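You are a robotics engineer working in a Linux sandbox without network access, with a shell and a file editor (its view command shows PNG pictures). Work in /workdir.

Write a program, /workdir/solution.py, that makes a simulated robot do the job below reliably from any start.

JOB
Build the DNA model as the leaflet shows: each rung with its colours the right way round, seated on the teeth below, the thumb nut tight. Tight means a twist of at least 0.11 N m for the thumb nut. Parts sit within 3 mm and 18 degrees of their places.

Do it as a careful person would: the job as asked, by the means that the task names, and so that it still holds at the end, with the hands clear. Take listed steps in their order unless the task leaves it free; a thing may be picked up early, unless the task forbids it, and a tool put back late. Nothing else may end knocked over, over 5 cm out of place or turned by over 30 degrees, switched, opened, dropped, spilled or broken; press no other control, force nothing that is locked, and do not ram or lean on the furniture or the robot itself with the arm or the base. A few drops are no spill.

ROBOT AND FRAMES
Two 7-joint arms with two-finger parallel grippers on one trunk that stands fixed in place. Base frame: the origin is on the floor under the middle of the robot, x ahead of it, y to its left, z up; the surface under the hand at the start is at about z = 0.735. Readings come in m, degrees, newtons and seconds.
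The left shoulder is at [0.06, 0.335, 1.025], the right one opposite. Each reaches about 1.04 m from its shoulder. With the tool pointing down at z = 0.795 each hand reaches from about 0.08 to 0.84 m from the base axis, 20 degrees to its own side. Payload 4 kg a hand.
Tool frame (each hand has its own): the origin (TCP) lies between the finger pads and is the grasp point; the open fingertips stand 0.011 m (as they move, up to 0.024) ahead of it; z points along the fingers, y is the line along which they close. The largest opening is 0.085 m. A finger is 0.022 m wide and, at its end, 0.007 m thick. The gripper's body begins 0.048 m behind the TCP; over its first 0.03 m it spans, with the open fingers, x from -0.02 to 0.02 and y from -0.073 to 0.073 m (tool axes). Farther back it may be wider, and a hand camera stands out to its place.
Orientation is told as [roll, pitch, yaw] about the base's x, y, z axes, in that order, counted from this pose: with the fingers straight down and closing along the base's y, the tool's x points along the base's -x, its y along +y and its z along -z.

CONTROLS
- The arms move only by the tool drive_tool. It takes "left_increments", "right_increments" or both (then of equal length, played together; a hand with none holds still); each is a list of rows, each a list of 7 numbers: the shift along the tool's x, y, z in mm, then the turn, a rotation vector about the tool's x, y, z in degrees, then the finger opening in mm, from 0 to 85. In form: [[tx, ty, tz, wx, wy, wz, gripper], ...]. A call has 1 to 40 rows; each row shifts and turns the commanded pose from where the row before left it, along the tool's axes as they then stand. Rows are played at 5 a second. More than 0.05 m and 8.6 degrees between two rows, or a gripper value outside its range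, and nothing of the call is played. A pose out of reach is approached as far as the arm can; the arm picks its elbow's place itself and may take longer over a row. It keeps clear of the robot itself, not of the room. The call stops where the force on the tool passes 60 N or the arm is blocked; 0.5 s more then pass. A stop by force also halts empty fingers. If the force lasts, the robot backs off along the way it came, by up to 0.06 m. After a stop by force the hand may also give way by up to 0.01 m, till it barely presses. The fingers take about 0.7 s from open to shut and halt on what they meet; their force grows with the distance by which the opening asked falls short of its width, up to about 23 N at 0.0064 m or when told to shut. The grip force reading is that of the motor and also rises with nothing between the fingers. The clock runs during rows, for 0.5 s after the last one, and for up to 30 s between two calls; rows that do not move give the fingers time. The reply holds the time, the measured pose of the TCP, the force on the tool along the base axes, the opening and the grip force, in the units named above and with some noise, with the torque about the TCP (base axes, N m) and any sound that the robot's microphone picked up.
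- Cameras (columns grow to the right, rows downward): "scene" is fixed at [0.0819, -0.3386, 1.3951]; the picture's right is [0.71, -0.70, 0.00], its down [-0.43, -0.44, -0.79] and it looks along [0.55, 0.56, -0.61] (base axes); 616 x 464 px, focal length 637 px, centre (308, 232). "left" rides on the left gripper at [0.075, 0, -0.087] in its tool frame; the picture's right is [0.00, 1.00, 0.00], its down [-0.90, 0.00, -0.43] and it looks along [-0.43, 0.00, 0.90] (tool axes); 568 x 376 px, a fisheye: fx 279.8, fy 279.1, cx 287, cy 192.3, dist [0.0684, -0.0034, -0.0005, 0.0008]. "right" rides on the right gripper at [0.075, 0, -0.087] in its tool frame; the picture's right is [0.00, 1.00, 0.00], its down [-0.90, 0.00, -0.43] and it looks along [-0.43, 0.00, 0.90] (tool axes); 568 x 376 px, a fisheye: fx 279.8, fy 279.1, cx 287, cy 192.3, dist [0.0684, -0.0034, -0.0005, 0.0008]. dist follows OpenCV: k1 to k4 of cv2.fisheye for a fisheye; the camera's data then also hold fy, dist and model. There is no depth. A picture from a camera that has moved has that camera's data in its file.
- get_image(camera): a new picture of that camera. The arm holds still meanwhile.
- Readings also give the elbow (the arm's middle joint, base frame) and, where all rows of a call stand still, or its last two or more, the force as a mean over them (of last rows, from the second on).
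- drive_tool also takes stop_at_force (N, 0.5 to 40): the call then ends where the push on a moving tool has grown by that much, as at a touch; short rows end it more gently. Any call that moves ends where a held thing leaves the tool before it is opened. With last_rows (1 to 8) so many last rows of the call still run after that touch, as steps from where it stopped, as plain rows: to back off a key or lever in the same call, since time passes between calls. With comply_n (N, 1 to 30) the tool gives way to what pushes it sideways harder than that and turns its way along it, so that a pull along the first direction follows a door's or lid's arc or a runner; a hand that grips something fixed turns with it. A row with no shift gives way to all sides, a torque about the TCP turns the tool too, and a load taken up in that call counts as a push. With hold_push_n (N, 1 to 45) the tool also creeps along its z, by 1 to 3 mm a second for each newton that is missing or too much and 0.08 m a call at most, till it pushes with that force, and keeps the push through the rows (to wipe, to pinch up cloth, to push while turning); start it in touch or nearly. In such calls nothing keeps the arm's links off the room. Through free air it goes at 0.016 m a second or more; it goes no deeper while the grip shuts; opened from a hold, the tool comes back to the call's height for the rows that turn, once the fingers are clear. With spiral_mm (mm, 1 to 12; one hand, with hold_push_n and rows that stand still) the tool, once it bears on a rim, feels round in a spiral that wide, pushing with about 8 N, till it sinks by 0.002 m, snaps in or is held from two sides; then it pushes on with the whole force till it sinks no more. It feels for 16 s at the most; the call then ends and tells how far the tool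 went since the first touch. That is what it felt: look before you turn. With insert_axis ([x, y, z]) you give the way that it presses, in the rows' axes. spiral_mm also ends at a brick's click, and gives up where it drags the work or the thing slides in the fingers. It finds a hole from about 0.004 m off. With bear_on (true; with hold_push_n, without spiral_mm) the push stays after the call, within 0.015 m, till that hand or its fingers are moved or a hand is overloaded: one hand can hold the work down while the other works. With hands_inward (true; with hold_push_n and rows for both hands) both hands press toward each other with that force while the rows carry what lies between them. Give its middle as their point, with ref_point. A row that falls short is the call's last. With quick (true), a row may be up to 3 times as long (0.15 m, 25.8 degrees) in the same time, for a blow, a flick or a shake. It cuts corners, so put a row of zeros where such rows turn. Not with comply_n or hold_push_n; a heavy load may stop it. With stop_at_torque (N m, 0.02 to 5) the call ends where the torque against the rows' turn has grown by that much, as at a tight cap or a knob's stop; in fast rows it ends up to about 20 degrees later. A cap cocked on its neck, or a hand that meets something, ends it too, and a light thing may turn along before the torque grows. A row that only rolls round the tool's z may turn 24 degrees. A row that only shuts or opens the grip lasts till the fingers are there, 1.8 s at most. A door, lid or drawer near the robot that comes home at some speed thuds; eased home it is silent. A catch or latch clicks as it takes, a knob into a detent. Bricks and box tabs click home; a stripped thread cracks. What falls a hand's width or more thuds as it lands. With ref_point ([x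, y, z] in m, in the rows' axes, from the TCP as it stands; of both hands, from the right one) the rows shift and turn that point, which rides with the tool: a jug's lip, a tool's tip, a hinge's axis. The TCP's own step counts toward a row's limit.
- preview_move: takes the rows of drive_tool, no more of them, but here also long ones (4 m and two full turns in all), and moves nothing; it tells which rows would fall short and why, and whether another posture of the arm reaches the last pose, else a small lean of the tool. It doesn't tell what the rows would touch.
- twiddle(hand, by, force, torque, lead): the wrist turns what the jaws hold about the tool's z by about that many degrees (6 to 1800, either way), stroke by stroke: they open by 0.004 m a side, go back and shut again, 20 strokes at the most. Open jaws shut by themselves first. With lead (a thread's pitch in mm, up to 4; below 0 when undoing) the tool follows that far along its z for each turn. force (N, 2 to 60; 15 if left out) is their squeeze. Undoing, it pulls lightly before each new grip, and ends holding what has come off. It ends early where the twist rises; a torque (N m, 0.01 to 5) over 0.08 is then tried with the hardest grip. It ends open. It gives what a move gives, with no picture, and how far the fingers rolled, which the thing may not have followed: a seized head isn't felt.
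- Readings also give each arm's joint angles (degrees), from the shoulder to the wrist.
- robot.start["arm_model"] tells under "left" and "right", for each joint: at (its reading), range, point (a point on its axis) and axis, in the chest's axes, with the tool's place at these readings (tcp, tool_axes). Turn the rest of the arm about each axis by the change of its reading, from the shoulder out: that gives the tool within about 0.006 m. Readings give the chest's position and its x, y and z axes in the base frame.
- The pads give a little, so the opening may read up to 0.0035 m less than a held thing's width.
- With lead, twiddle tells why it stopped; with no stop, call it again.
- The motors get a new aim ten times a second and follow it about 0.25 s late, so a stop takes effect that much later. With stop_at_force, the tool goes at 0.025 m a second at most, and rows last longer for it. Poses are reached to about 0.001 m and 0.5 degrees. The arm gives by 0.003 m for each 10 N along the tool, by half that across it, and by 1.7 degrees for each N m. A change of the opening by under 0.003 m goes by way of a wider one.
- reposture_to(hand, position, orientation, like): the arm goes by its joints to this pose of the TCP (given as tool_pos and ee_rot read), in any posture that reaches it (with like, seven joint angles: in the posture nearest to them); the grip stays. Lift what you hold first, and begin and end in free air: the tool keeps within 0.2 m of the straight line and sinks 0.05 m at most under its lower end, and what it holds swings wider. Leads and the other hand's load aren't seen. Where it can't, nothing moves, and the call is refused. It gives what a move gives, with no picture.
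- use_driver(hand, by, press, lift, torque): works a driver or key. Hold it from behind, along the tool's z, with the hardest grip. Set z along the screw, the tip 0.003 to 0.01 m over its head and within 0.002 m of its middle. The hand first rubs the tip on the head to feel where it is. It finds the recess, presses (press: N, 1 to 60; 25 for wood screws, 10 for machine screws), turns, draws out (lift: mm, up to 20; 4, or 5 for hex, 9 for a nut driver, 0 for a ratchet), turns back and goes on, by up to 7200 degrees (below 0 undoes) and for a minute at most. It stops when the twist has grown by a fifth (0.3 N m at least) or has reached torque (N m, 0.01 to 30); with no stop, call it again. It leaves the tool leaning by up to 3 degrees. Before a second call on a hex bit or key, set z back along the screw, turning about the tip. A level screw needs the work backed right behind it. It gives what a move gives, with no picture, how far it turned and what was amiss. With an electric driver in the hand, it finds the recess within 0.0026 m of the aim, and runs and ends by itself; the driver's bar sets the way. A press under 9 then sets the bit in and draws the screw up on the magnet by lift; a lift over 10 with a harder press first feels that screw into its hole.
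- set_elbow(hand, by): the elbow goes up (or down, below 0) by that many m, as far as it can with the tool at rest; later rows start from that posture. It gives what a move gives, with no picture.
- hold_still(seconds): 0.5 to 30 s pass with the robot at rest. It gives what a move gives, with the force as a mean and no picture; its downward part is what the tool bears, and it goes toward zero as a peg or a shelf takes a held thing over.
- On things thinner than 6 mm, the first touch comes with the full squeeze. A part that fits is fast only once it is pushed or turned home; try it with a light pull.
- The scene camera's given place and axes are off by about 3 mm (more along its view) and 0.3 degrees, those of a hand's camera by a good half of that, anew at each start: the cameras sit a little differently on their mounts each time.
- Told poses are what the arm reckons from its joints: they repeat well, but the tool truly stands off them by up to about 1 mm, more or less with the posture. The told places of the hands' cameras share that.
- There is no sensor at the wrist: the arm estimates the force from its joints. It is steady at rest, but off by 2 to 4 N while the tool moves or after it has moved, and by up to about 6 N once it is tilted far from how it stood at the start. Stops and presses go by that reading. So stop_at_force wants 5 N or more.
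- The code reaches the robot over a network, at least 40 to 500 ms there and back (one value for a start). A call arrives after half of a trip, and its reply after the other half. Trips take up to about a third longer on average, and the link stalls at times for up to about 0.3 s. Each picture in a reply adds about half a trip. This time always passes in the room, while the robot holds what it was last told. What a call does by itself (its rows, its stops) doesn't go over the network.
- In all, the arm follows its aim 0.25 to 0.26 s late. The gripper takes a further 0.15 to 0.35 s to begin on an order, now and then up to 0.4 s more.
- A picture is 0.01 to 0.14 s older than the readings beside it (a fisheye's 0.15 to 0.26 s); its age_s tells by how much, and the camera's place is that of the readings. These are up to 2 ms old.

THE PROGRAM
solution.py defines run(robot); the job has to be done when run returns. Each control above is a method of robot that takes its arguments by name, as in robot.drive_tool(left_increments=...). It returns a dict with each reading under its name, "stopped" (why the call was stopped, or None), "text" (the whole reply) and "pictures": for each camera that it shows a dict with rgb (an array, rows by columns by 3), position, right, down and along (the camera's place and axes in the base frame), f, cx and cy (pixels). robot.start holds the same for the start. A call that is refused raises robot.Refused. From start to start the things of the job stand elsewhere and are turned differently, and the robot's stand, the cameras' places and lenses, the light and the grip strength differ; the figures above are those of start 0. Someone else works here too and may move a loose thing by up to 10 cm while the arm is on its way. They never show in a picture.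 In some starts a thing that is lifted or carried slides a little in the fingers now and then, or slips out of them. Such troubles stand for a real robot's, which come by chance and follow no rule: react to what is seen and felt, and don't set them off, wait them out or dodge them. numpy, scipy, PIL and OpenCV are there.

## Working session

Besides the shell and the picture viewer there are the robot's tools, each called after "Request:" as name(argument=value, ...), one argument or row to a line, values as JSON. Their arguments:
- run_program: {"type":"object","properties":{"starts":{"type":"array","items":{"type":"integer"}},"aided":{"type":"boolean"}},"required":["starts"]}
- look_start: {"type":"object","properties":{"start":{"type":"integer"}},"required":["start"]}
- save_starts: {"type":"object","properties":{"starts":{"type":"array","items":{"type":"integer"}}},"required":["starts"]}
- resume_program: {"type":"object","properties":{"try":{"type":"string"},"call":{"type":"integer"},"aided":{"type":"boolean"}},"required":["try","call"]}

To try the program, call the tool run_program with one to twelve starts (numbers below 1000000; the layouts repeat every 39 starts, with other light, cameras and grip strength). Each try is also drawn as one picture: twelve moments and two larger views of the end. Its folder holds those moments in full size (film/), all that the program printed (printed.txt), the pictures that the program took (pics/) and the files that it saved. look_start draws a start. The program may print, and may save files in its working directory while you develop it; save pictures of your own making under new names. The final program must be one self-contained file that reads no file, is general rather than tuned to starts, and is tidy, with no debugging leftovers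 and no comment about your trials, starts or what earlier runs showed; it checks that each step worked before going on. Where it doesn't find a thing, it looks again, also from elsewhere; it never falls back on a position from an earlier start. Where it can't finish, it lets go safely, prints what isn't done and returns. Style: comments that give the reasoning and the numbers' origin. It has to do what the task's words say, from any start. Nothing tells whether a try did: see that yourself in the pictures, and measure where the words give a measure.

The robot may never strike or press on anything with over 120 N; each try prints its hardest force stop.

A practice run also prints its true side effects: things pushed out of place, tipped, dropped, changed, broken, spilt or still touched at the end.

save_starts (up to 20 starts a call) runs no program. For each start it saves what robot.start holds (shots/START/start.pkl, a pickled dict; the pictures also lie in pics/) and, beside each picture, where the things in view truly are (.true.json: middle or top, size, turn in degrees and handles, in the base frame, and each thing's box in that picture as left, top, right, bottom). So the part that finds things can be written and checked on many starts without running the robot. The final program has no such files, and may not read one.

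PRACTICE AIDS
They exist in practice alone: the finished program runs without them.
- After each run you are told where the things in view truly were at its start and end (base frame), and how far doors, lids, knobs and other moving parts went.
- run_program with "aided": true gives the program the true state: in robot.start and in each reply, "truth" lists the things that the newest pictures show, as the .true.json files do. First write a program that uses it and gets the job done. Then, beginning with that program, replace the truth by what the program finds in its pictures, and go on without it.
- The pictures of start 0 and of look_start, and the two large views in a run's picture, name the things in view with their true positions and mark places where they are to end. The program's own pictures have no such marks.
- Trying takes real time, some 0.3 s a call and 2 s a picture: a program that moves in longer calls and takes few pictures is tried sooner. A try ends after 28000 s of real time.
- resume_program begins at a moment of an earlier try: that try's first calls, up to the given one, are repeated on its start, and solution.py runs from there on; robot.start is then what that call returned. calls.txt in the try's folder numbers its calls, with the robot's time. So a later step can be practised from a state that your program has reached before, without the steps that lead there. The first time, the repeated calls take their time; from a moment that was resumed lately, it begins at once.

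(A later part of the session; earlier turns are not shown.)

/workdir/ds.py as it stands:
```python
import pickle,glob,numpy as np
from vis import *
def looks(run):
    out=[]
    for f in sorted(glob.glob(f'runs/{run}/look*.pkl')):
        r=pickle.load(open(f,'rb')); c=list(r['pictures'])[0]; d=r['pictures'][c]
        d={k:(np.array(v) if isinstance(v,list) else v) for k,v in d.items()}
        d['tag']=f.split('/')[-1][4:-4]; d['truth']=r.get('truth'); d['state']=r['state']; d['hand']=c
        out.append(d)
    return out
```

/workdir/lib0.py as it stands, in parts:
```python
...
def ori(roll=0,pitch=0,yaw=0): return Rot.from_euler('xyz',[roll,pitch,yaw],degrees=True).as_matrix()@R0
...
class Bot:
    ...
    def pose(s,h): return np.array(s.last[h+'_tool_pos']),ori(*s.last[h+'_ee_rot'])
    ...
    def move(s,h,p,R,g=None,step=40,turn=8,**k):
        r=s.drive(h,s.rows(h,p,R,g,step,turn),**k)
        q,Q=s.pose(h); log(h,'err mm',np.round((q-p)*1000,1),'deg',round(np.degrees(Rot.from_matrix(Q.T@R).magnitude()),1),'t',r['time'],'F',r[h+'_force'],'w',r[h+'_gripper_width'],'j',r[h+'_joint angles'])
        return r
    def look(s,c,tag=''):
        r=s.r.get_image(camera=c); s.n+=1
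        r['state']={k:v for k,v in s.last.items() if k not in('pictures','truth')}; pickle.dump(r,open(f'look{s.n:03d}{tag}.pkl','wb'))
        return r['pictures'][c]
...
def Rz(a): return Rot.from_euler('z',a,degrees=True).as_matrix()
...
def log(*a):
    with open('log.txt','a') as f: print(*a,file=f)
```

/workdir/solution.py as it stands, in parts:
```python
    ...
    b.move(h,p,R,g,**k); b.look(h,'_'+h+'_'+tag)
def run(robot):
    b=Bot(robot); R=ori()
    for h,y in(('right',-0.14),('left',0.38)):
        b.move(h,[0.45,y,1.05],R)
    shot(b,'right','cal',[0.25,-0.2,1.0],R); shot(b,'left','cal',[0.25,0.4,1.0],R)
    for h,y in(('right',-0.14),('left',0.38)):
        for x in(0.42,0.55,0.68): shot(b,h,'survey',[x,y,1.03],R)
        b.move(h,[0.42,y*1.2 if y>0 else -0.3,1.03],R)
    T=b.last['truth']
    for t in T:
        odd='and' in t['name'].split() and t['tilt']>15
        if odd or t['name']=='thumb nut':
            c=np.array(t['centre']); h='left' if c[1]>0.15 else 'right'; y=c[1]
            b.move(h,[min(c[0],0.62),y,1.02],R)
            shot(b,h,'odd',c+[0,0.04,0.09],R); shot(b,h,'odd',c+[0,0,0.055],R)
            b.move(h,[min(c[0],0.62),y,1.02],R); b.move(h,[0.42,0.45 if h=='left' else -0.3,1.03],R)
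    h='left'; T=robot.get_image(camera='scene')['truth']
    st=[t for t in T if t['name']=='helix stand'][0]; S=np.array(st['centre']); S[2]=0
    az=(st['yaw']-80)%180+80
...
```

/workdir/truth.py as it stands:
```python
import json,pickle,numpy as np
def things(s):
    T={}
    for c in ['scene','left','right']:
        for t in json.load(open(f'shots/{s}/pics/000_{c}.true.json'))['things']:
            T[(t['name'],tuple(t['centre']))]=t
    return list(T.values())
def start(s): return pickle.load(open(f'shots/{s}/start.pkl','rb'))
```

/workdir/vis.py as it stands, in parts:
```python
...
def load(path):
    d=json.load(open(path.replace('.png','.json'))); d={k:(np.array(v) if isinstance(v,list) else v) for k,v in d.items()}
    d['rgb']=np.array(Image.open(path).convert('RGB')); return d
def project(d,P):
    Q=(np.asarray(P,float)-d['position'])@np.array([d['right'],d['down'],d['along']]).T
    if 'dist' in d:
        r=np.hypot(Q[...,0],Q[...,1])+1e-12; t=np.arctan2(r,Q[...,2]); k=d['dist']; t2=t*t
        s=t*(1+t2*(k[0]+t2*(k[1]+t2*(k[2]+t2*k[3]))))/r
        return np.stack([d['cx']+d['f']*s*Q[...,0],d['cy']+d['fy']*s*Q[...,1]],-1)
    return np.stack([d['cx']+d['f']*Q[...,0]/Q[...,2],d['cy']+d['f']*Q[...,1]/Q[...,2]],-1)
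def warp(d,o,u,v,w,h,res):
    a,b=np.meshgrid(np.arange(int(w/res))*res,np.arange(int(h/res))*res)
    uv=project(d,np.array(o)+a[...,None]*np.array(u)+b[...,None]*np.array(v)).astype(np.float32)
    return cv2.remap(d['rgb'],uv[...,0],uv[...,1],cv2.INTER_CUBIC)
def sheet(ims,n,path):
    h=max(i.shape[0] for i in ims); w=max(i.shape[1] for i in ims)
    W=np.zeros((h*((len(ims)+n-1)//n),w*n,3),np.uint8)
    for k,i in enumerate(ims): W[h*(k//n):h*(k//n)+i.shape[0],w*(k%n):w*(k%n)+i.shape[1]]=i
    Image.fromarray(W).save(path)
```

```bash
cd /workdir && cp solution.py src/collect1.py && cat lib0.py > solution.py && cat >> solution.py <<'E'
def run(robot):
    b=Bot(robot)
    b.move('left',[0.4,0.25,1.08],ori()); b.move('right',[0.4,-0.25,1.08],ori())
    b.move('right',[0.4,-0.2,1.1],ori(0,0,-90)); 
    b.move('right',[0.4,-0.02,1.16],ori(0,0,-90)@Rot.from_euler('y',0,degrees=True).as_matrix())
    b.move('right',[0.4,-0.1,1.2],ori(0,-65,90-180)); log(b.pose('right')[1])
    b.move('right',[0.4,-0.1,1.1],ori(0,0,-90))
    for yaw,g in((45,40),(135,40),(135,20),(135,85),(225,40)):
        b.move('left',[0.36,0.0,1.0],ori(0,0,yaw),g) if 0 else None
    b.move('right',[0.4,-0.45,1.0],ori(0,0,-90))
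    c=robot.start['pictures']['scene']; P=np.array(c['position']); A=np.array(c['along']); log(P,A)
    az=np.degrees(np.arctan2(A[1],A[0]))
    p=P+A*0.55
    for d,g in((0,40),(90,40),(90,20),(90,85),(180,40)):
        b.move('left',p+A*0.0-np.array(c['down'])*-0.1,ori(0,0,az+d)@np.eye(3),g); robot.hold_still(seconds=0.5); b.look('scene','_scene')
E
cat > /tmp/x.py <<'E'
import re
s=open('/workdir/solution.py').read()
i=s.index('def run(robot):')
s=s[:i]+'''def run(robot):
    b=Bot(robot)
    b.move('right',[0.4,-0.45,1.05],ori())
    c=robot.start['pictures']['scene']; P=np.array(c['position']); A=np.array(c['along']); log(P,A)
    az=np.degrees(np.arctan2(A[1],A[0]))
    p=np.array([0.40,-0.02,1.02])
    b.move('left',[0.4,0.1,1.05],ori())
    for d,g in((0,40),(0,20),(0,85),(90,40),(180,40)):
        R=Rz(az)@ori(0,-38,0)@Rz(-d)
        b.move('left',p,R,g); robot.hold_still(seconds=0.5); b.look('scene','_scene')
'''
open('/workdir/solution.py','w').write(s)
E
python /tmp/x.py; sed -i 's/ori(0,-38,0)/ori(0,38,0)/' solution.py; tail -12 solution.py
```

```text
def log(*a):
    with open('log.txt','a') as f: print(*a,file=f)
def run(robot):
    b=Bot(robot)
    b.move('right',[0.4,-0.45,1.05],ori())
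    c=robot.start['pictures']['scene']; P=np.array(c['position']); A=np.array(c['along']); log(P,A)
    az=np.degrees(np.arctan2(A[1],A[0]))
    p=np.array([0.40,-0.02,1.02])
    b.move('left',[0.4,0.1,1.05],ori())
    for d,g in((0,40),(0,20),(0,85),(90,40),(180,40)):
        R=Rz(az)@ori(0,38,0)@Rz(-d)
        b.move('left',p,R,g); robot.hold_still(seconds=0.5); b.look('scene','_scene')
```

Request:
run_program(
  starts=[0],
)

```text
start 0: the program ran to its end; ended at 29 s after 17 calls; force stops 0; side effects: none; picture: runs/010_start0/film.png
truly, at the start (base frame, m): helix stand middle [0.588, 0.179, 0.842], turned 9.0 degrees; green and red rung middle [0.481, 0.541, 0.745], turned -141.0 degrees; blue and yellow rung middle [0.709, 0.5, 0.761], turned -91.0 degrees; green and red rung middle [0.626, 0.014, 0.761], turned -94.0 degrees; blue and yellow rung middle [0.538, 0.378, 0.761], turned -91.0 degrees; blue and yellow rung middle [0.708, 0.376, 0.761], turned -91.0 degrees; green and red rung middle [0.617, -0.11, 0.761], turned -94.0 degrees; blue and yellow rung middle [0.624, 0.501, 0.761], turned -91.0 degrees; green and red rung middle [0.541, 0.02, 0.761], turned -94.0 degrees; green and red rung middle [0.711, 0.007, 0.761], turned -94.0 degrees; blue and yellow rung middle [0.623, 0.377, 0.761], turned -91.0 degrees; green and red rung middle [0.532, -0.104, 0.761], turned -94.0 degrees; thumb nut middle [0.702, -0.116, 0.758], turned -94.0 degrees; rung board middle [0.621, -0.048, 0.747], turned -94.0 degrees; folded blue t-shirt middle [0.626, -0.367, 0.766], turned -89.0 degrees; folded green t-shirt middle [0.628, -0.363, 0.745], turned -91.0 degrees
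truly, at the end (base frame, m): helix stand middle [0.588, 0.179, 0.842], turned 9.0 degrees; green and red rung middle [0.481, 0.541, 0.745], turned -141.0 degrees; blue and yellow rung middle [0.709, 0.5, 0.761], turned -91.0 degrees; green and red rung middle [0.626, 0.014, 0.761], turned -94.0 degrees; blue and yellow rung middle [0.538, 0.378, 0.761], turned -91.0 degrees; blue and yellow rung middle [0.708, 0.376, 0.761], turned -91.0 degrees; green and red rung middle [0.617, -0.11, 0.761], turned -94.0 degrees; blue and yellow rung middle [0.624, 0.501, 0.761], turned -91.0 degrees; green and red rung middle [0.541, 0.02, 0.761], turned -94.0 degrees; green and red rung middle [0.711, 0.007, 0.761], turned -94.0 degrees; blue and yellow rung middle [0.623, 0.377, 0.761], turned -91.0 degrees; green and red rung middle [0.532, -0.104, 0.761], turned -94.0 degrees; thumb nut middle [0.702, -0.116, 0.758], turned -94.0 degrees; rung board middle [0.621, -0.048, 0.747], turned -94.0 degrees; folded blue t-shirt middle [0.626, -0.367, 0.766], turned -89.0 degrees; folded green t-shirt middle [0.628, -0.363, 0.745], turned -91.0 degrees
```

```bash
cd /workdir && cat > hb.py <<'E'
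from ds import *
from lib0 import *
ims=[]
for d in looks('010_start0'):
    st=d['state']; p=np.array(st['left_tool_pos']); R=ori(*st['left_ee_rot'])
    v=R.T@(d['position']-p); print(np.round(v,3))
    side=0 if abs(v[1])>abs(v[0]) else 1
    u=R[:,side]; res=0.0006
    w=np.clip(255*(warp(d,p-u*0.12-R[:,2]*0.26,u,R[:,2],0.24,0.3,res)/255.)**0.55,0,255).astype(np.uint8).copy()
    for a in range(-120,121,20):
        x=int((a/1000+0.12)/res); w[::4,min(x,w.shape[1]-1)]=(255,255,0) if a else (255,0,0)
    for a in range(-260,40,20):
        y=int((a/1000+0.26)/res); w[y,::4]=(255,255,0) if a%100 else (255,0,0)
    ims.append(w)
sheet([ims[i] for i in (0,1,2,3)],4,'v/a.png')
E
python hb.py
```

```text
[ 0.586  0.002 -0.019]
[ 0.585  0.002 -0.019]
[ 0.586  0.    -0.018]
[-0.006  0.586 -0.015]
[-0.586 -0.    -0.019]
```

View /workdir/v/a.png

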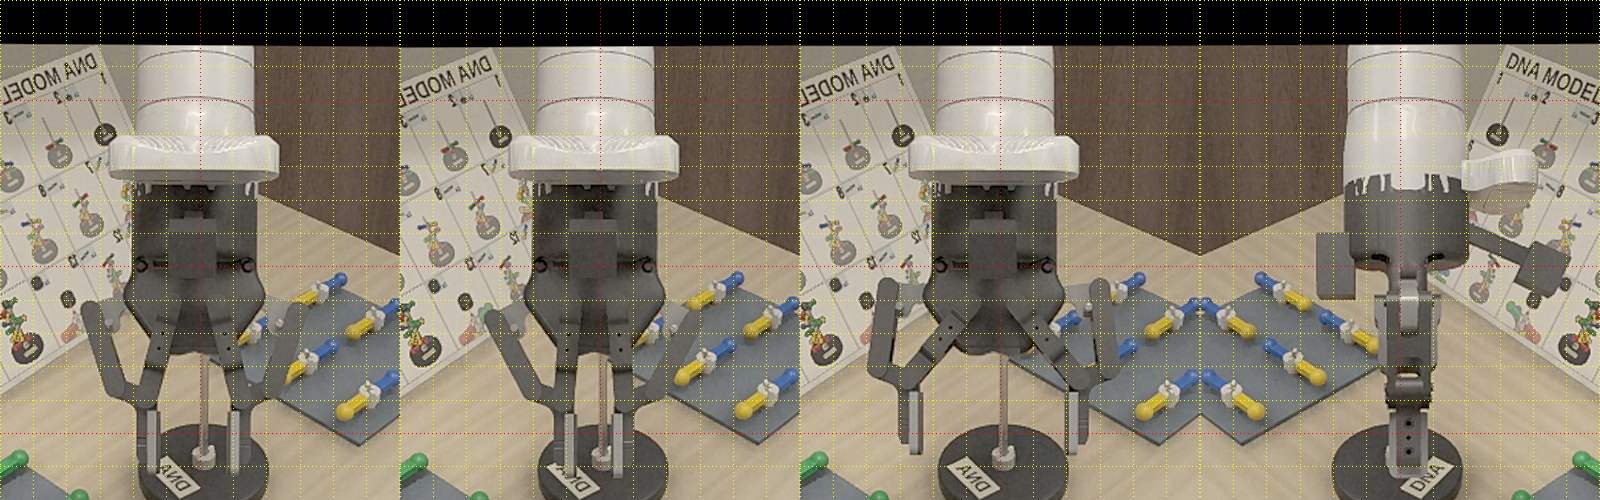

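```bash
cd /workdir
python -c "
from ds import *
ims=[]
def z(a,f): return cv2.resize((255*np.clip(a/255.*1.3,0,1)**0.7).astype(np.uint8),None,fx=f,fy=f,interpolation=cv2.INTER_CUBIC)
for s in (1,2,5,22):
    L={d['tag'][4:]:d for d in looks(f'009_start{s}')}
    ims.append(z(L['left_over']['rgb'][140:300,242:332],4))
for s in (1,2,5,22):
    L={d['tag'][4:]:d for d in looks(f'009_start{s}')}
    ims.append(z(L['left_around']['rgb'][140:300,242:332],4))
sheet(ims,4,'v/a.png')
"
```

```text
(no output)
```

View /workdir/v/a.png

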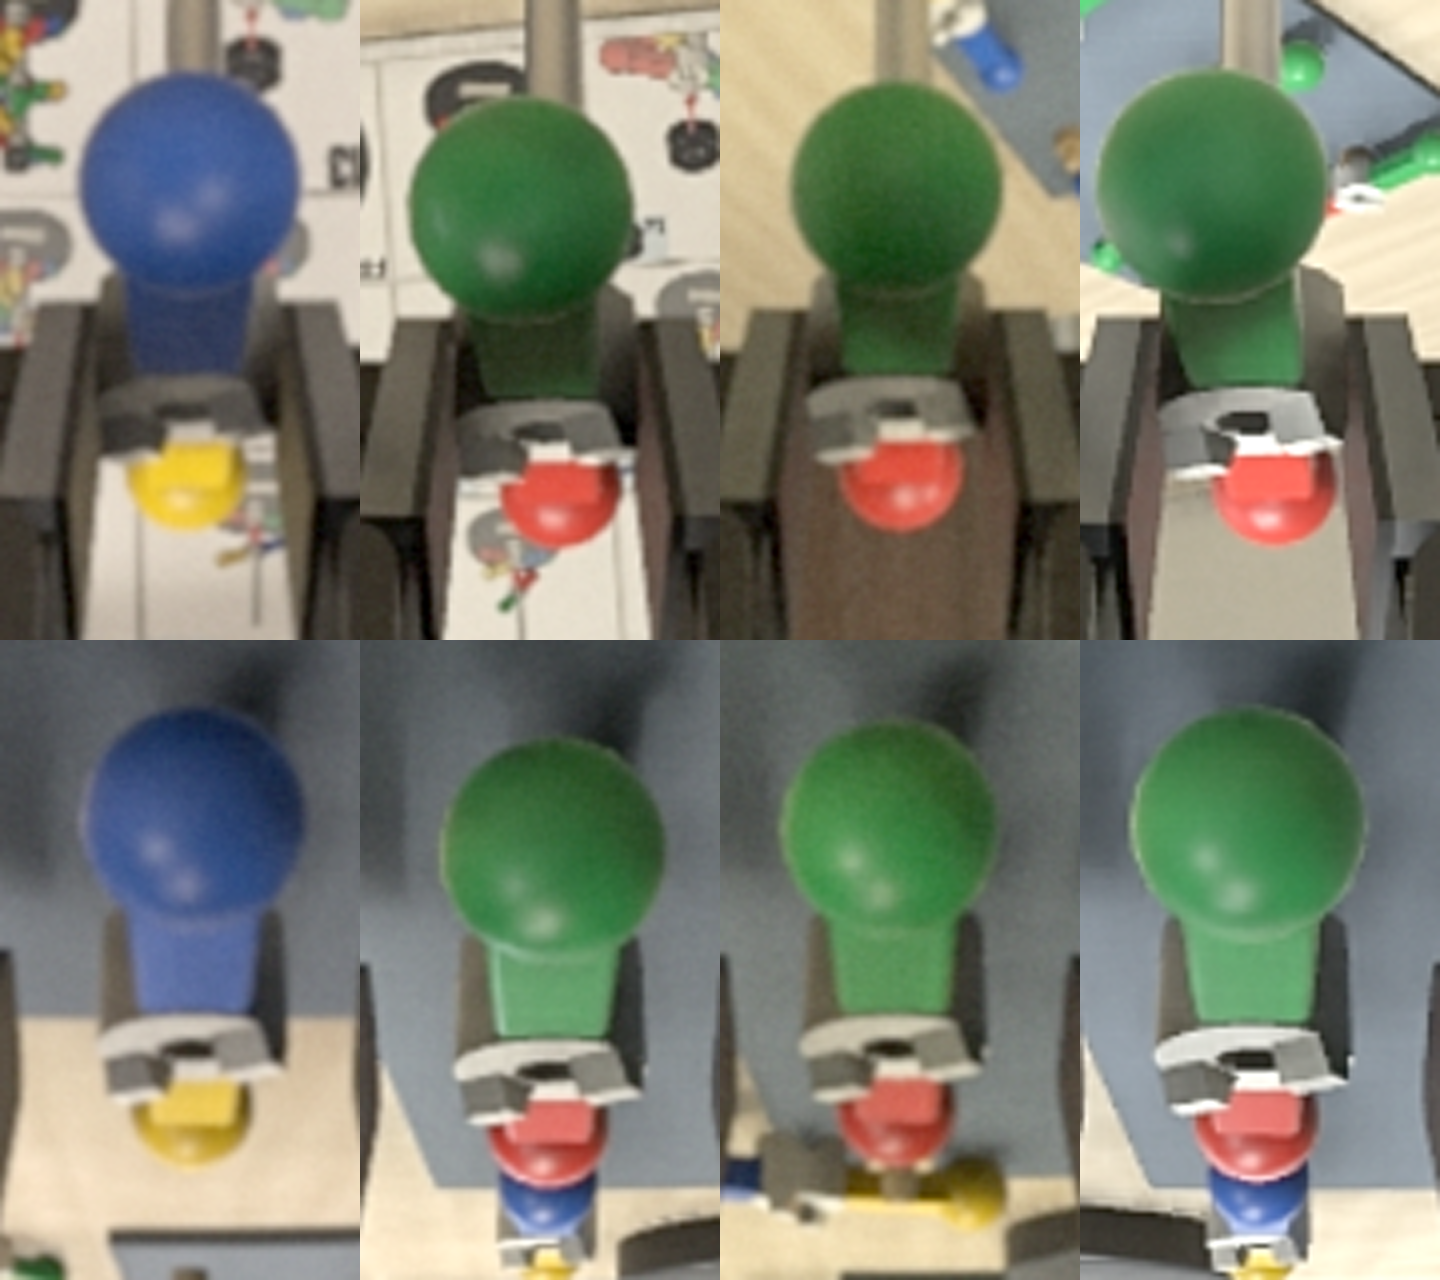

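```bash
cd /workdir && cat > col.py <<'E'
from vis import *
from truth import *
from lib0 import Rz
import matplotlib; 
E
python -c "import matplotlib; print(matplotlib.__version__)"; cat > col.py <<'E'
from vis import *
from truth import *
from lib0 import Rz
pts={k:[] for k in 'RGBYWTD'}
tabs=[]
for s in range(40):
    T=things(s)
    for h in('left','right'):
        d=load(f'shots/{s}/pics/000_{h}.png'); im=cv2.GaussianBlur(d['rgb'].astype(np.float32),(0,0),0.7)
        def get(P):
            uv=project(d,P); ok=(uv[:,0]>5)&(uv[:,0]<563)&(uv[:,1]>5)&(uv[:,1]<225)
            return im[uv[ok,1].round().astype(int),uv[ok,0].round().astype(int)]
        g=np.mgrid[0.2:0.36:0.01,-0.25:0.45:0.01].reshape(2,-1).T; tb=get(np.c_[g,np.full(len(g),0.735)])
        if len(tb)<20: continue
        m=np.median(tb,0); tabs.append(m); pts['T'].append(tb[::10]/m)
        for t in T:
            c=np.array(t['centre']); u=Rz(t['yaw'])[:,0]
            if ' and ' in t['name'] and t['tilt']<3:
                a,b=('R','G') if 'red' in t['name'] else ('Y','B')
                ss=np.array([0.02,0.025,0.03,0.04,0.045])[:,None]
                pts[a].append(get(c+u*ss)/m); pts[b].append(get(c-u*ss)/m)
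                pts['W'].append(get(c+[0,0,0.0065]+u*np.array([[0.0075],[-0.0075]]))/m)
            if t['name']=='rung board':
                v=Rz(t['yaw'])[:,1]; c[2]=0.743
                pts['D'].append(get(np.array([c+u*i+v*j for i in(-0.09,0,0.09) for j in(-0.043,0.043)]))/m)
tabs=np.array(tabs); print(np.percentile(tabs,[0,10,50,90,100],axis=0).round()); print(np.percentile(tabs/tabs[:,1:2],[0,10,50,90,100],axis=0).round(2))
im=np.full((700,700,3),255,np.uint8)
C=dict(R=(255,0,0),G=(0,160,0),B=(0,0,255),Y=(230,180,0),W=(150,150,150),T=(160,100,40),D=(0,200,200))
for k in 'RGBYDWT':
    a=np.concatenate(pts[k]); n=a/a.sum(1,keepdims=True); print(k,len(a),np.percentile(n,[5,50,95],axis=0).round(2).tolist(),np.percentile(a.mean(1),[5,50,95]).round(2))
    for q in n: cv2.circle(im,(int(q[0]*800),int(q[2]*800)),1,C[k],-1)
im[::80]=200; im[:,::80]=200
Image.fromarray(im).save('v/a.png')
E
python col.py
```

```text
[[139. 123.  98.]
 [155. 141. 111.]
 [180. 162. 129.]
 [215. 192. 154.]
 [237. 212. 171.]]
[[0.97 1.   0.73]
 [1.09 1.   0.77]
 [1.12 1.   0.79]
 [1.17 1.   0.83]
 [1.2  1.   0.89]]
R 1524 [[0.52, 0.18, 0.18], [0.6, 0.2, 0.21], [0.64, 0.23, 0.25]] [0.4  0.51 0.67]
G 1504 [[0.16, 0.47, 0.3], [0.18, 0.52, 0.31], [0.21, 0.54, 0.33]] [0.39 0.5  0.64]
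B 750 [[0.11, 0.24, 0.55], [0.13, 0.25, 0.62], [0.19, 0.27, 0.64]] [0.42 0.5  0.63]
Y 890 [[0.44, 0.4, 0.07], [0.47, 0.42, 0.11], [0.49, 0.44, 0.16]] [0.52 0.66 0.78]
D 549 [[0.26, 0.31, 0.41], [0.26, 0.32, 0.42], [0.27, 0.32, 0.42]] [0.42 0.54 0.63]
W 911 [[0.25, 0.29, 0.34], [0.3, 0.33, 0.37], [0.34, 0.36, 0.43]] [0.58 0.95 1.23]
T 2619 [[0.33, 0.33, 0.33], [0.33, 0.33, 0.33], [0.34, 0.34, 0.34]] [0.84 1.   1.1 ]Traceback (most recent call last):
  File "<string>", line 1, in <module>
    import matplotlib; print(matplotlib.__version__)
    ^^^^^^^^^^^^^^^^^
ModuleNotFoundError: No module named 'matplotlib'
```

View /workdir/v/a.png

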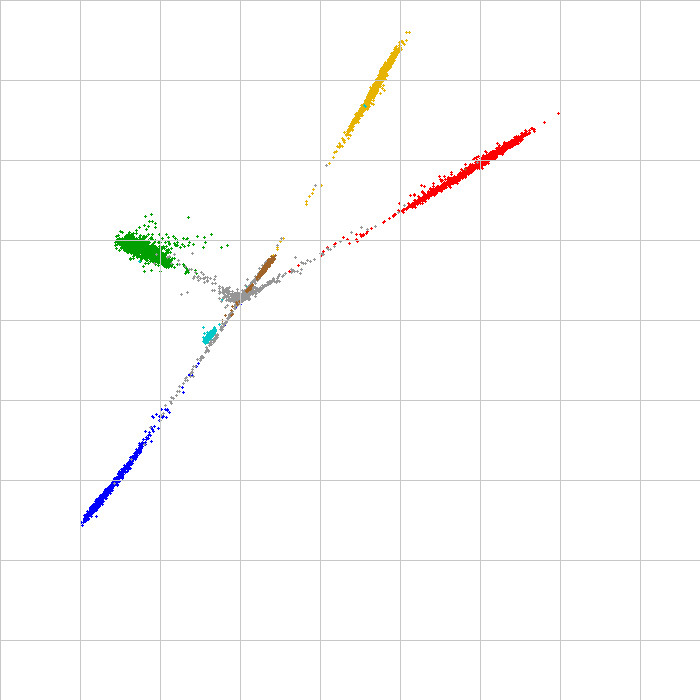

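```bash
cd /workdir && cat > src/a_geom.py <<'E'
from collections import namedtuple
from itertools import product

import cv2
import numpy as np
from scipy.ndimage import gaussian_filter1d
from scipy.spatial.transform import Rotation

# ---------------------------------------------------------------- geometry
# Lengths are in metres and angles in degrees.

X, Y, UP = np.eye(3)


def unit(v):
    return v / (np.linalg.norm(v, axis=-1, keepdims=True) + 1e-12)


def wrap(angle, period=360.0):
    return (angle + period / 2) % period - period / 2


def turn(axis, angle):
    return Rotation.from_rotvec(np.radians(angle) * axis).as_matrix()


def bearing(v):
    return np.degrees(np.arctan2(v[1], v[0]))


def angle_between(a, b):
    return np.degrees(np.arccos(np.clip(unit(a) @ unit(b), -1, 1)))


class Pose:
    """A frame: its origin p and its axes, the columns of R."""

    def __init__(self, p=(0, 0, 0), R=np.eye(3)):
        self.p, self.R = np.array(p, float), np.array(R, float)

    def __matmul__(self, other):
        return Pose(self.apply(other.p), self.R @ other.R)

    def apply(self, points):
        return np.asarray(points) @ self.R.T + self.p

    def inverse(self):
        return Pose(-self.p @ self.R, self.R.T)

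    def shifted(self, by):
        return Pose(self.p + by, self.R)

    def at_height(self, z):
        return Pose([self.p[0], self.p[1], z], self.R)

    @property
    def heading(self):
        return bearing(self.R[:, 0])

    @property
    def tilt(self):
        return angle_between(self.R[:, 2], UP)


def level(p, heading=0.0):
    return Pose(p, turn(UP, heading))


# A model is a list of convex parts: the hull of some corners, or a ball of
# that radius round one corner. A part hides those of its own or a lower
# layer. One with no colour only hides; its own outline is not looked for.
Part = namedtuple("Part", "corners colour layer radius", defaults=(0, 0.0))


def box(x, y, z):
    return np.array(list(product(x, y, z)), float)


def disc(radius, *heights, sides=48):
    a = np.linspace(0, 2 * np.pi, sides, endpoint=False)
    return np.vstack([np.c_[radius * np.cos(a), radius * np.sin(a), np.full(sides, z)] for z in heights])


def placed(parts, pose, **changes):
    return [part._replace(corners=pose.apply(part.corners), **changes) for part in parts]


def frame_along(direction):
    """Axes whose z is the given direction."""
    z = unit(direction)
    x = unit(np.cross(z, np.eye(3)[np.argmin(np.abs(z))]))
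    return np.c_[x, np.cross(z, x), z]


def silhouette(part, eye):
    """The part's outline from the eye: its edges' starts, ends and outward normals."""
    corners = part.corners
    ray = corners.mean(0) - eye
    axes = frame_along(ray)
    if part.radius:
        s = min(part.radius / np.linalg.norm(ray), 0.9)
        corners = eye + ray * (1 - s * s) + disc(part.radius * np.sqrt(1 - s * s), 0) @ axes.T
    local = (corners - eye) @ axes
    flat = 1000 * local[:, :2] / np.maximum(local[:, 2:], 1e-3)
    starts = corners[cv2.convexHull(flat.astype(np.float32), returnPoints=False)[:, 0]]
    ends = np.roll(starts, -1, 0)
    normals = unit(np.cross(starts - eye, ends - eye))
    return starts, ends, -normals * np.sign(normals @ ray)[:, None]


def along_edges(starts, ends, spacing):
    """Evenly spread points on a closed chain of edges, and the edge that each lies on."""
    lengths = np.linalg.norm(ends - starts, axis=1)
    total = np.cumsum(lengths)
    s = np.linspace(0, total[-1], int(np.clip(total[-1] / spacing, 12, 240)), endpoint=False)
    edge = np.searchsorted(total, s, side="right")
    share = (total[edge] - s) / lengths[edge]
    return ends[edge] + (starts - ends)[edge] * share[:, None], edge


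def outline(parts, eye, pixel):
    """Yields the unhidden outline of each coloured part: colour, points, normals."""
    cones = [silhouette(part, eye) for part in parts]
    for i, (part, (starts, ends, normals)) in enumerate(zip(parts, cones)):
        if part.colour is None:
            continue
        points, edge = along_edges(starts, ends, 3 * pixel * np.linalg.norm(starts - eye, axis=1).min())
        rays = unit(points - eye)
        free = np.ones(len(points), bool)
        for j, other in enumerate(parts):
            if j != i and other.layer >= part.layer:
                free &= (rays @ cones[j][2].T).max(1) > 1.5 * pixel
        if free.any():
            yield part.colour, points[free], normals[edge[free]]
E
cat > src/c_view.py <<'E'


# ---------------------------------------------------------------- pictures

# Shares of red and blue in a pixel, after the picture has been divided by the
# colour of the table's wood; that takes out the lamp and the camera's cast.
HUES = dict(red=(0.60, 0.205), green=(0.18, 0.31), blue=(0.13, 0.62), yellow=(0.47, 0.11),
            white=(0.30, 0.37), board=(0.263, 0.415), wood=(0.335, 0.33))


def likeness(rgb, colour):
    """How well pixels fit a named colour, from 0 to 1."""
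    light = rgb.mean(-1)
    if colour == "any":
        return np.ones_like(light)
    hue = rgb[..., ::2] / (3 * light[..., None] + 1e-3)
    off = hue - np.float32(HUES["white"])
    if colour == "black":
        return np.clip((0.5 - light) / 0.15, 0, 1) * np.clip((0.14 - np.linalg.norm(off, axis=-1)) / 0.04, 0, 1)
    if colour in ("white", "board", "wood"):
        width = 0.055 if colour == "white" else 0.025
        miss = np.linalg.norm(hue - np.float32(HUES[colour]), axis=-1) / width
        return np.exp(-miss ** 4) * np.clip((light - (0.4 if colour != "board" else 0.2)) / 0.15, 0, 1)
    # Gloss and blur move a paint's hue along the line towards white.
    line = np.float32(HUES[colour]) - np.float32(HUES["white"])
    depth = off @ line / (line @ line)
    aside = np.linalg.norm(off - depth[..., None] * line, axis=-1)
    return np.clip((depth - 0.35) / 0.3, 0, 1) * np.exp(-(aside / 0.06) ** 4) * np.clip(light / 0.06 - 1, 0, 1)


class View:
    """A fisheye picture of a hand's camera, with the hand itself masked out."""

    def __init__(self, picture, tool, opening, mount_error=(0, 0, 0), wood=(1, 1, 1)):
        self.lens, self.tool = picture, tool
        u, _, vt = np.linalg.svd(np.array([picture["right"], picture["down"], picture["along"]]))
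        self.axes = u @ vt
        self.eye = np.array(picture["position"]) + tool.R @ mount_error
        self.pixel = 1 / picture["f"]
        self.rgb = np.asarray(picture["rgb"], np.float32) / np.float32(wood)
        self.clear = np.ones(self.rgb.shape[:2], np.uint8)
        self.clear[[0, 1, -2, -1]] = self.clear[:, [0, 1, -2, -1]] = 0
        self.hide(placed(jaw_parts(opening), tool))

    def hide(self, parts):
        for part in parts:
            starts, ends, _ = silhouette(part, self.eye)
            points = along_edges(starts, ends, 0.001)[0]
            cv2.fillPoly(self.clear, [np.round(self.project(points)).astype(np.int32)], 0)

    def project(self, points):
        lens = self.lens
        q = (points - self.eye) @ self.axes.T
        r = np.hypot(q[..., 0], q[..., 1]) + 1e-12
        t = np.minimum(np.arctan2(r, q[..., 2]), 1.5)
        scale = t * np.polyval([*lens["dist"][::-1], 1], t * t) / r
        return np.stack([lens["cx"] + lens["f"] * scale * q[..., 0],
                         lens["cy"] + lens["fy"] * scale * q[..., 1]], -1).astype(np.float32)

    def sample(self, points):
        """Colours at a 2-D array of points, and which of them the camera can see."""
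        uv = self.project(points)
        return (cv2.remap(self.rgb, uv, None, cv2.INTER_LINEAR),
                cv2.remap(self.clear, uv, None, cv2.INTER_NEAREST) > 0)


def find_edges(view, colour, points, normals, reach):
    """Where that colour ends along each normal: offsets in pixels, and how clear each edge is.

    Points that the camera cannot see get a clearness of -1.
    """
    steps = np.arange(-reach - 3, reach + 3.1, 0.5)
    size = view.pixel * np.linalg.norm(points - view.eye, axis=1)
    rgb, seen = view.sample(points[:, None] + (normals * size[:, None])[:, None] * steps[:, None])
    slope = np.linalg.norm(gaussian_filter1d(rgb, 1.5, axis=1, order=1), axis=-1)
    like = likeness(rgb, colour)
    # Columns 6..-6 are the places searched; the colour is judged 2.5 pixels to either side.
    here, before, after = slope[:, 6:-6], slope[:, 5:-7], slope[:, 7:-5]
    score = like[:, 1:-11] * here / (here + 0.03) * (here >= before) * (here > after)
    if colour != "any":
        score *= 1 - 0.8 * like[:, 11:-1]
    score *= seen[:, 1:-11] & seen[:, 11:-1]
    best = np.argmax(score / (1 + 0.5 * (steps[6:-6] / reach) ** 2), axis=1)
    at = np.arange(len(points)), best
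    peak = 0.25 * (after[at] - before[at]) / np.maximum(2 * here[at] - before[at] - after[at], 1e-6)
    middle = len(steps) // 2
    visible = seen[:, middle - 5] & seen[:, middle + 5]
    return steps[6:-6][best] + np.clip(peak, -0.25, 0.25), np.where(visible, score[at], -1.0)


def fit(views, parts, pose, freedom, others=(), reaches=(10, 7, 4, 3, 2, 2)):
    """Moves a model till its outline lies on the edges in all views.

    freedom tells how far it may be off: three shifts and three turns in its
    own axes. others are parts in the base frame that can hide it. Returns the
    pose and the share of the outline that was found where it should be.
    """
    prior = 1 / np.maximum(np.r_[freedom[:3], np.radians(freedom[3:])], 1e-7) ** 2
    moved = np.zeros(6)
    for reach in reaches:
        rows, offsets, clear = [], [], []
        for view in views:
            for colour, points, normals in outline(placed(parts, pose) + list(others), view.eye, view.pixel):
                offset, clearness = find_edges(view, colour, points, normals, reach)
                size = view.pixel * np.linalg.norm(points - view.eye, axis=1, keepdims=True)
                row = np.c_[normals @ pose.R, np.cross(points - pose.p, normals) @ pose.R] / size
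                keep = clearness >= 0
                rows.append(row[keep])
                offsets.append(offset[keep])
                clear.append(clearness[keep])
        if sum(map(len, rows)) < 15:
            return pose, 0.0
        rows, offsets, clear = np.vstack(rows), np.concatenate(offsets), np.concatenate(clear)
        step = np.zeros(6)
        for spread in np.geomspace(reach, max(0.5, reach / 6), 5):
            # Neighbouring points share their errors, so each counts for only a quarter.
            weight = 0.25 * clear / (1 + ((offsets - rows @ step) / spread) ** 2) ** 2
            step = np.linalg.solve(rows.T @ (rows * weight[:, None]) + np.diag(prior),
                                   rows.T @ (weight * offsets) - prior * moved)
        pose = pose @ Pose(step[:3], Rotation.from_rotvec(step[3:]).as_matrix())
        moved += step
    return pose, float(np.mean((np.abs(offsets - rows @ step) < 1.2) & (clear > 0.1)))
E
cat > src/b_models.py <<'E'


# ---------------------------------------------------------------- the things

TABLE = 0.735
BALL_AT, BALL_R = 0.0425, 0.009
HUB_R, HUB_UNDER, HUB_OVER = 0.011, 0.0095, 0.0065
BAR = 0.0055
PARTNER = dict(red="green", green="red", yellow="blue", blue="yellow")


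def rung_parts(colour):
    """A rung about its middle, with that colour's end on +x and its teeth on +z."""
    parts = [Part(disc(HUB_R, -HUB_UNDER, HUB_OVER), "white")]
    for side, paint in ((1, colour), (-1, PARTNER[colour])):
        parts.append(Part(np.array([side * BALL_AT * X]), paint, radius=BALL_R))
        parts.append(Part(box((side * 0.009, side * 0.036), (-BAR, BAR), (-BAR, BAR)), paint))
    return parts


def tip_ahead(opening):
    """The fingers swing on links: their tips stand 0.024 ahead of the TCP shut, 0.011 open."""
    return np.interp(opening, (0.0, 0.022, 0.04, 0.06, 0.085), (0.0243, 0.024, 0.0225, 0.0192, 0.011))


def jaw_parts(opening):
    """The pads, fingers, links and palm in the tool's frame."""
    w, tip = opening / 2, tip_ahead(opening)
    knuckle = np.interp(opening, (0.02, 0.085), (0.066, 0.075))
    parts = [Part(box((-0.02, 0.02), (-0.042, 0.042), (-0.098, -0.048)), None)]
    for side in (np.array([1, 1, 1]), np.array([1, -1, 1])):
        pad = box((-0.011, 0.011), (w, w + 0.007), (tip - 0.0375, tip))
        finger = np.vstack([box((-0.007, 0.007), (w + 0.007, w + 0.009), [tip - 0.002]),
                            box((-0.008, 0.008), (w + 0.007, w + 0.015), [tip - 0.036])])
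        links = np.vstack([box((-0.014, 0.014), (w + 0.002, w + 0.017), [tip - 0.036]),
                           box((-0.019, 0.019), (w + 0.001, w + 0.017), [tip - 0.046]),
                           box((-0.019, 0.019), (0.005, 0.025), [-0.07])])
        lever = np.vstack([box((-0.007, 0.007), (w + 0.005, w + 0.034), (tip - 0.045, tip - 0.055)),
                           box((-0.007, 0.007), (knuckle - 0.015, knuckle), (-0.068, -0.09))])
        parts += [Part(corners * side, None) for corners in (pad, finger, links, lever)]
    return parts
E
cat > dev.py <<'E'
import glob,sys,time
exec(''.join(open(f).read() for f in sorted(glob.glob('/workdir/src/[a-z]_*.py'))))
import vis, ds, truth
from vis import sheet
from PIL import Image
np.set_printoptions(precision=4,suppress=True,linewidth=200)
def tool_of(st,h): return Pose(st[h+'_tool_pos'],Rotation.from_euler('xyz',st[h+'_ee_rot'],degrees=True).as_matrix()@np.diag([-1.,1,-1]))
def mkviews(run,err=None):
    L=ds.looks(run); wood={}; out=[]
    for d in L:
        h=d['hand']
        if h not in wood: wood[h]=np.median(d['rgb'][100:220,150:420].reshape(-1,3),0)
        v=View(d,tool_of(d['state'],h),d['state'][h+'_gripper_width'],(err or {}).get(h,(0,0,0)),wood[h]); v.tag=d['tag']; v.truth=d['truth']; v.hand=h; v.state=d['state']
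        out.append(v)
    return out
def show(v,parts,f=3,pad=12,box_=None,mask=False):
    im=(255*np.clip(v.rgb*np.array([1.12,1,0.79])*0.7,0,1)**0.8).astype(np.uint8)
    if mask: im[v.clear==0,0]//=2; im[v.clear==0,2]+=60
    pts=[v.project(p) for c,p,n in outline(parts,v.eye,v.pixel)]
    P=np.vstack(pts) if pts else np.zeros((0,2))
    if box_ is None:
        Q=np.clip(P,0,[567,375]) if len(P) else np.array([[0,0],[60,60]]); a=np.maximum(Q.min(0)-pad,0).astype(int); b=np.minimum(Q.max(0)+pad,[568,376]).astype(int)
    else: a,b=np.array(box_[:2]),np.array(box_[2:])
    im=cv2.resize(im[a[1]:b[1],a[0]:b[0]],None,fx=f,fy=f,interpolation=cv2.INTER_CUBIC)
    for q in P: 
        x,y=np.round((q-a+0.5)*f-0.5).astype(int)
        cv2.rectangle(im,(int(x),int(y)),(int(x)+(f>2),int(y)+(f>2)),(255,0,255),-1)
    return im
def tpose(t): return level(t['centre'],t['yaw'])
def tcol(t): return 'red' if 'red' in t['name'] else 'yellow'
E
cat > t1.py <<'E'
from dev import *
V=mkviews('009_start22')
ims=[]
for i in (0,13,16):
    v=V[i]; w=v.state[v.hand+'_gripper_width']; print(v.tag,w)
    P=placed(jaw_parts(w),v.tool,colour='black')
    ims.append(show(v,P,2,box_=(0,190,568,376)))
sheet(ims,1,'v/a.png')
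E
python t1.py
```

```text
001_right_cal 0.0852
014_left_hover 0.04
017_left_held 0.0221
```

View /workdir/v/a.png

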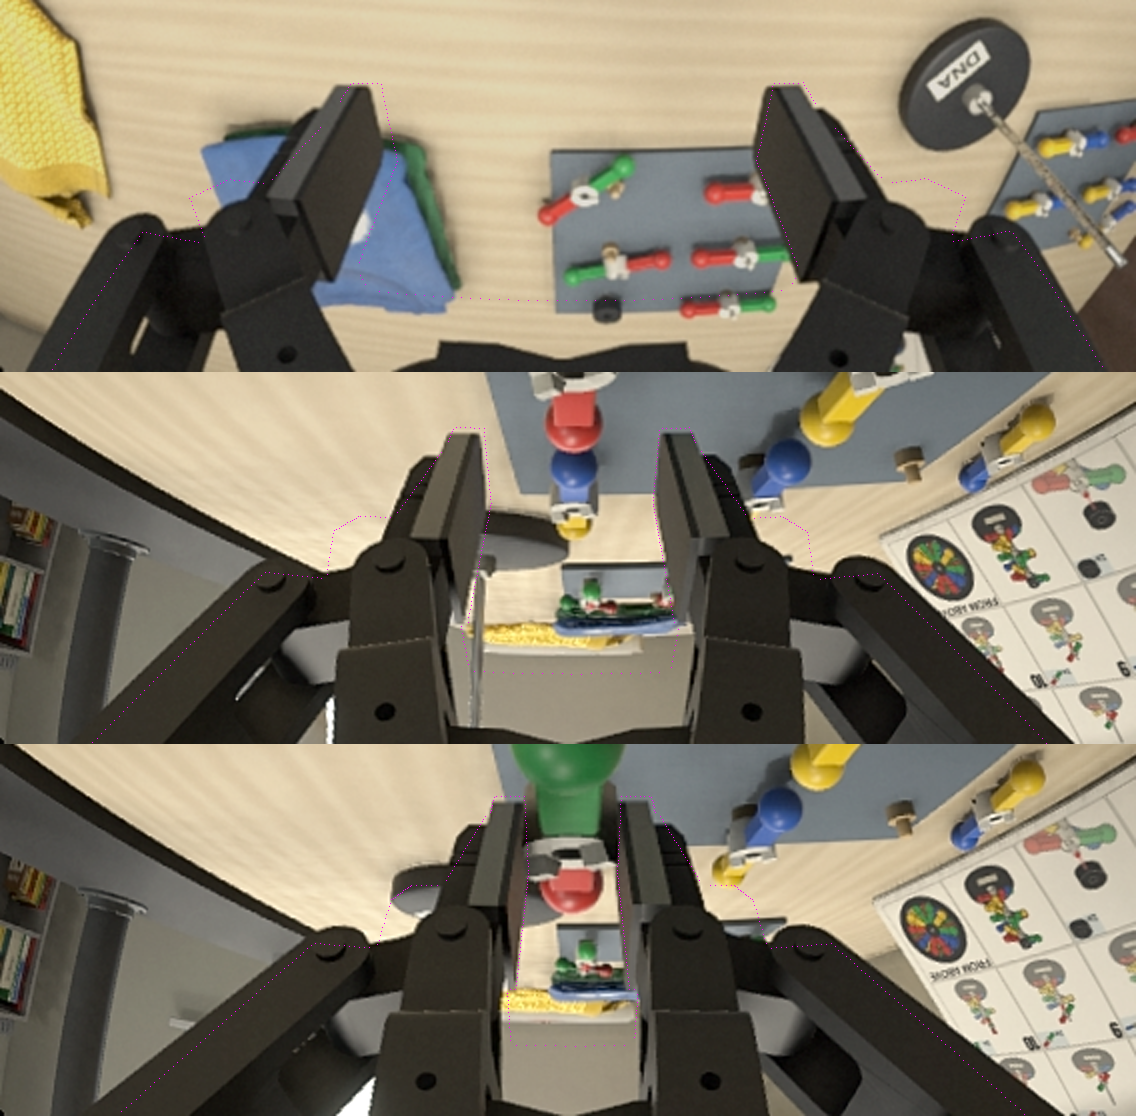

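```bash
cd /workdir && python - <<'E'
s=open('src/b_models.py').read()
i=s.index('def jaw_parts')
s=s[:i]+'''def pad_parts(opening):
    w, tip = opening / 2, tip_ahead(opening)
    return [Part(box((-0.011, 0.011), (side * w, side * (w + 0.007)), (tip - 0.0375, tip)), "black")
            for side in (1, -1)]


def jaw_parts(opening):
    """The pads, fingers, links and palm in the tool's frame."""
    w, tip = opening / 2, tip_ahead(opening)
    knuckle = np.interp(opening, (0.02, 0.085), (0.066, 0.075))
    finger = np.vstack([box((-0.0075, 0.0075), (w + 0.007, w + 0.008), [tip - 0.001]),
                        box((-0.0085, 0.0085), (w + 0.007, w + 0.015), (tip - 0.016, tip - 0.04))])
    link = np.vstack([box((-0.0185, 0.0185), (w + 0.001, w + 0.014), (tip - 0.04, tip - 0.05)),
                      box((-0.0195, 0.0195), (0.005, 0.025), [-0.075])])
    lever = np.vstack([box((-0.012, 0.012), (w + 0.005, w + 0.034), (tip - 0.046, tip - 0.056)),
                       box((-0.012, 0.012), (knuckle - 0.015, knuckle), (-0.068, -0.09))])
    shapes = [corners * (1, side, 1) for corners in (finger, link, lever) for side in (1, -1)]
    shapes.append(box((-0.016, 0.016), (-0.03, 0.03), (-0.098, -0.05)))
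    return [Part(corners, None) for corners in shapes + [pad.corners for pad in pad_parts(opening)]]
'''
open('src/b_models.py','w').write(s)
s=open('src/c_view.py').read()
s=s.replace('''        self.hide(placed(jaw_parts(opening), tool))
''','''        if opening is not None:
            self.hide(placed(jaw_parts(opening), tool))
''')
s+='''

def mount_error(picture, tool, opening, wood):
    """How far the camera sits off its told place, from where it sees its own pads."""
    parts = pad_parts(opening) + jaw_parts(opening)[:-2]
    pads, _ = fit([View(picture, tool, None, wood=wood)], parts, tool, (0.003, 0.003, 0.003, 0, 0, 0))
    return (tool.p - pads.p) @ tool.R
'''
open('src/c_view.py','w').write(s)
E
cat > t1.py <<'E'
from dev import *
E=[]
for s in range(40):
    S=truth.start(s)
    for h in('left','right'):
        d=S['pictures'][h]; wood=np.median(d['rgb'][20:100,150:420].reshape(-1,3),0)
        E.append(mount_error(d,tool_of(S,h),S[h+'_gripper_width'],wood)*1000)
E=np.array(E); print(E.mean(0),E.std(0),np.median(E,0)); print(E[::2].mean(0),E[1::2].mean(0))
ims=[]
for s in (1,5,22,26):
    L=ds.looks(f'009_start{s}'); wood=np.median(L[1]['rgb'][100:220,150:420].reshape(-1,3),0)
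    for d in L:
        if d['hand']=='left' and any(k in d['tag'] for k in('cal','survey','hover')):
            w=d['state']['left_gripper_width']; T=tool_of(d['state'],'left'); e=mount_error(d,T,w,wood); print(s,d['tag'],w,e*1000)
            if 'cal' in d['tag'] and s in(5,22):
                v=View(d,T,w,e,wood); ims.append(show(v,placed(pad_parts(w)+jaw_parts(w)[:-2],T),4,box_=(120,220,460,330),mask=0))
sheet(ims,1,'v/a.png')
E
python t1.py
```

```text
[-0.4542  0.217  -0.3219] [1.3636 1.0503 1.8931] [-0.554   0.1098 -0.3377]
[-0.3645  0.0616 -0.4625] [-0.5439  0.3725 -0.1814]
1 002_left_cal 0.0851 [-1.3938 -0.7072 -0.3568]
1 006_left_survey 0.0851 [-2.0514 -1.1887 -0.6599]
1 007_left_survey 0.0851 [-1.9194 -1.3953 -0.1648]
1 008_left_survey 0.0851 [-1.4928 -1.182  -1.1756]
1 013_left_hover 0.0403 [-1.8227 -0.3574 -0.7523]
1 014_left_hover 0.0403 [-0.7025 -0.2807  0.7039]
5 002_left_cal 0.0852 [ 1.0083  0.5768 -2.8639]
5 006_left_survey 0.0852 [ 1.0508  0.8756 -3.1311]
5 007_left_survey 0.0852 [ 1.0971  0.4209 -3.0283]
5 008_left_survey 0.0852 [ 0.789   0.4998 -3.1475]
5 013_left_hover 0.0396 [ 0.5326 -0.205  -0.5145]
5 014_left_hover 0.0396 [ 1.0309  0.258  -0.1106]
22 002_left_cal 0.0852 [-0.8254  0.7247  2.2484]
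22 006_left_survey 0.0852 [-1.4484  0.8964  2.5791]
22 007_left_survey 0.0852 [-1.3143  1.482   2.6616]
22 008_left_survey 0.0852 [-0.829   1.9444  3.2697]
22 013_left_hover 0.04 [-1.58    0.6646  2.9127]
22 014_left_hover 0.04 [-0.9982  0.3306  3.5779]
26 002_left_cal 0.0853 [ 0.7038  0.9296 -2.6755]
26 006_left_survey 0.0853 [ 0.3193  0.6818 -2.5061]
26 007_left_survey 0.0853 [ 0.9828  0.5812 -3.0488]
26 008_left_survey 0.0853 [ 0.3144 -0.1397 -2.4563]
26 013_left_hover 0.0405 [ 0.6049 -0.0046 -0.6968]
26 014_left_hover 0.0405 [-0.4639  0.2321 -0.7573]
```

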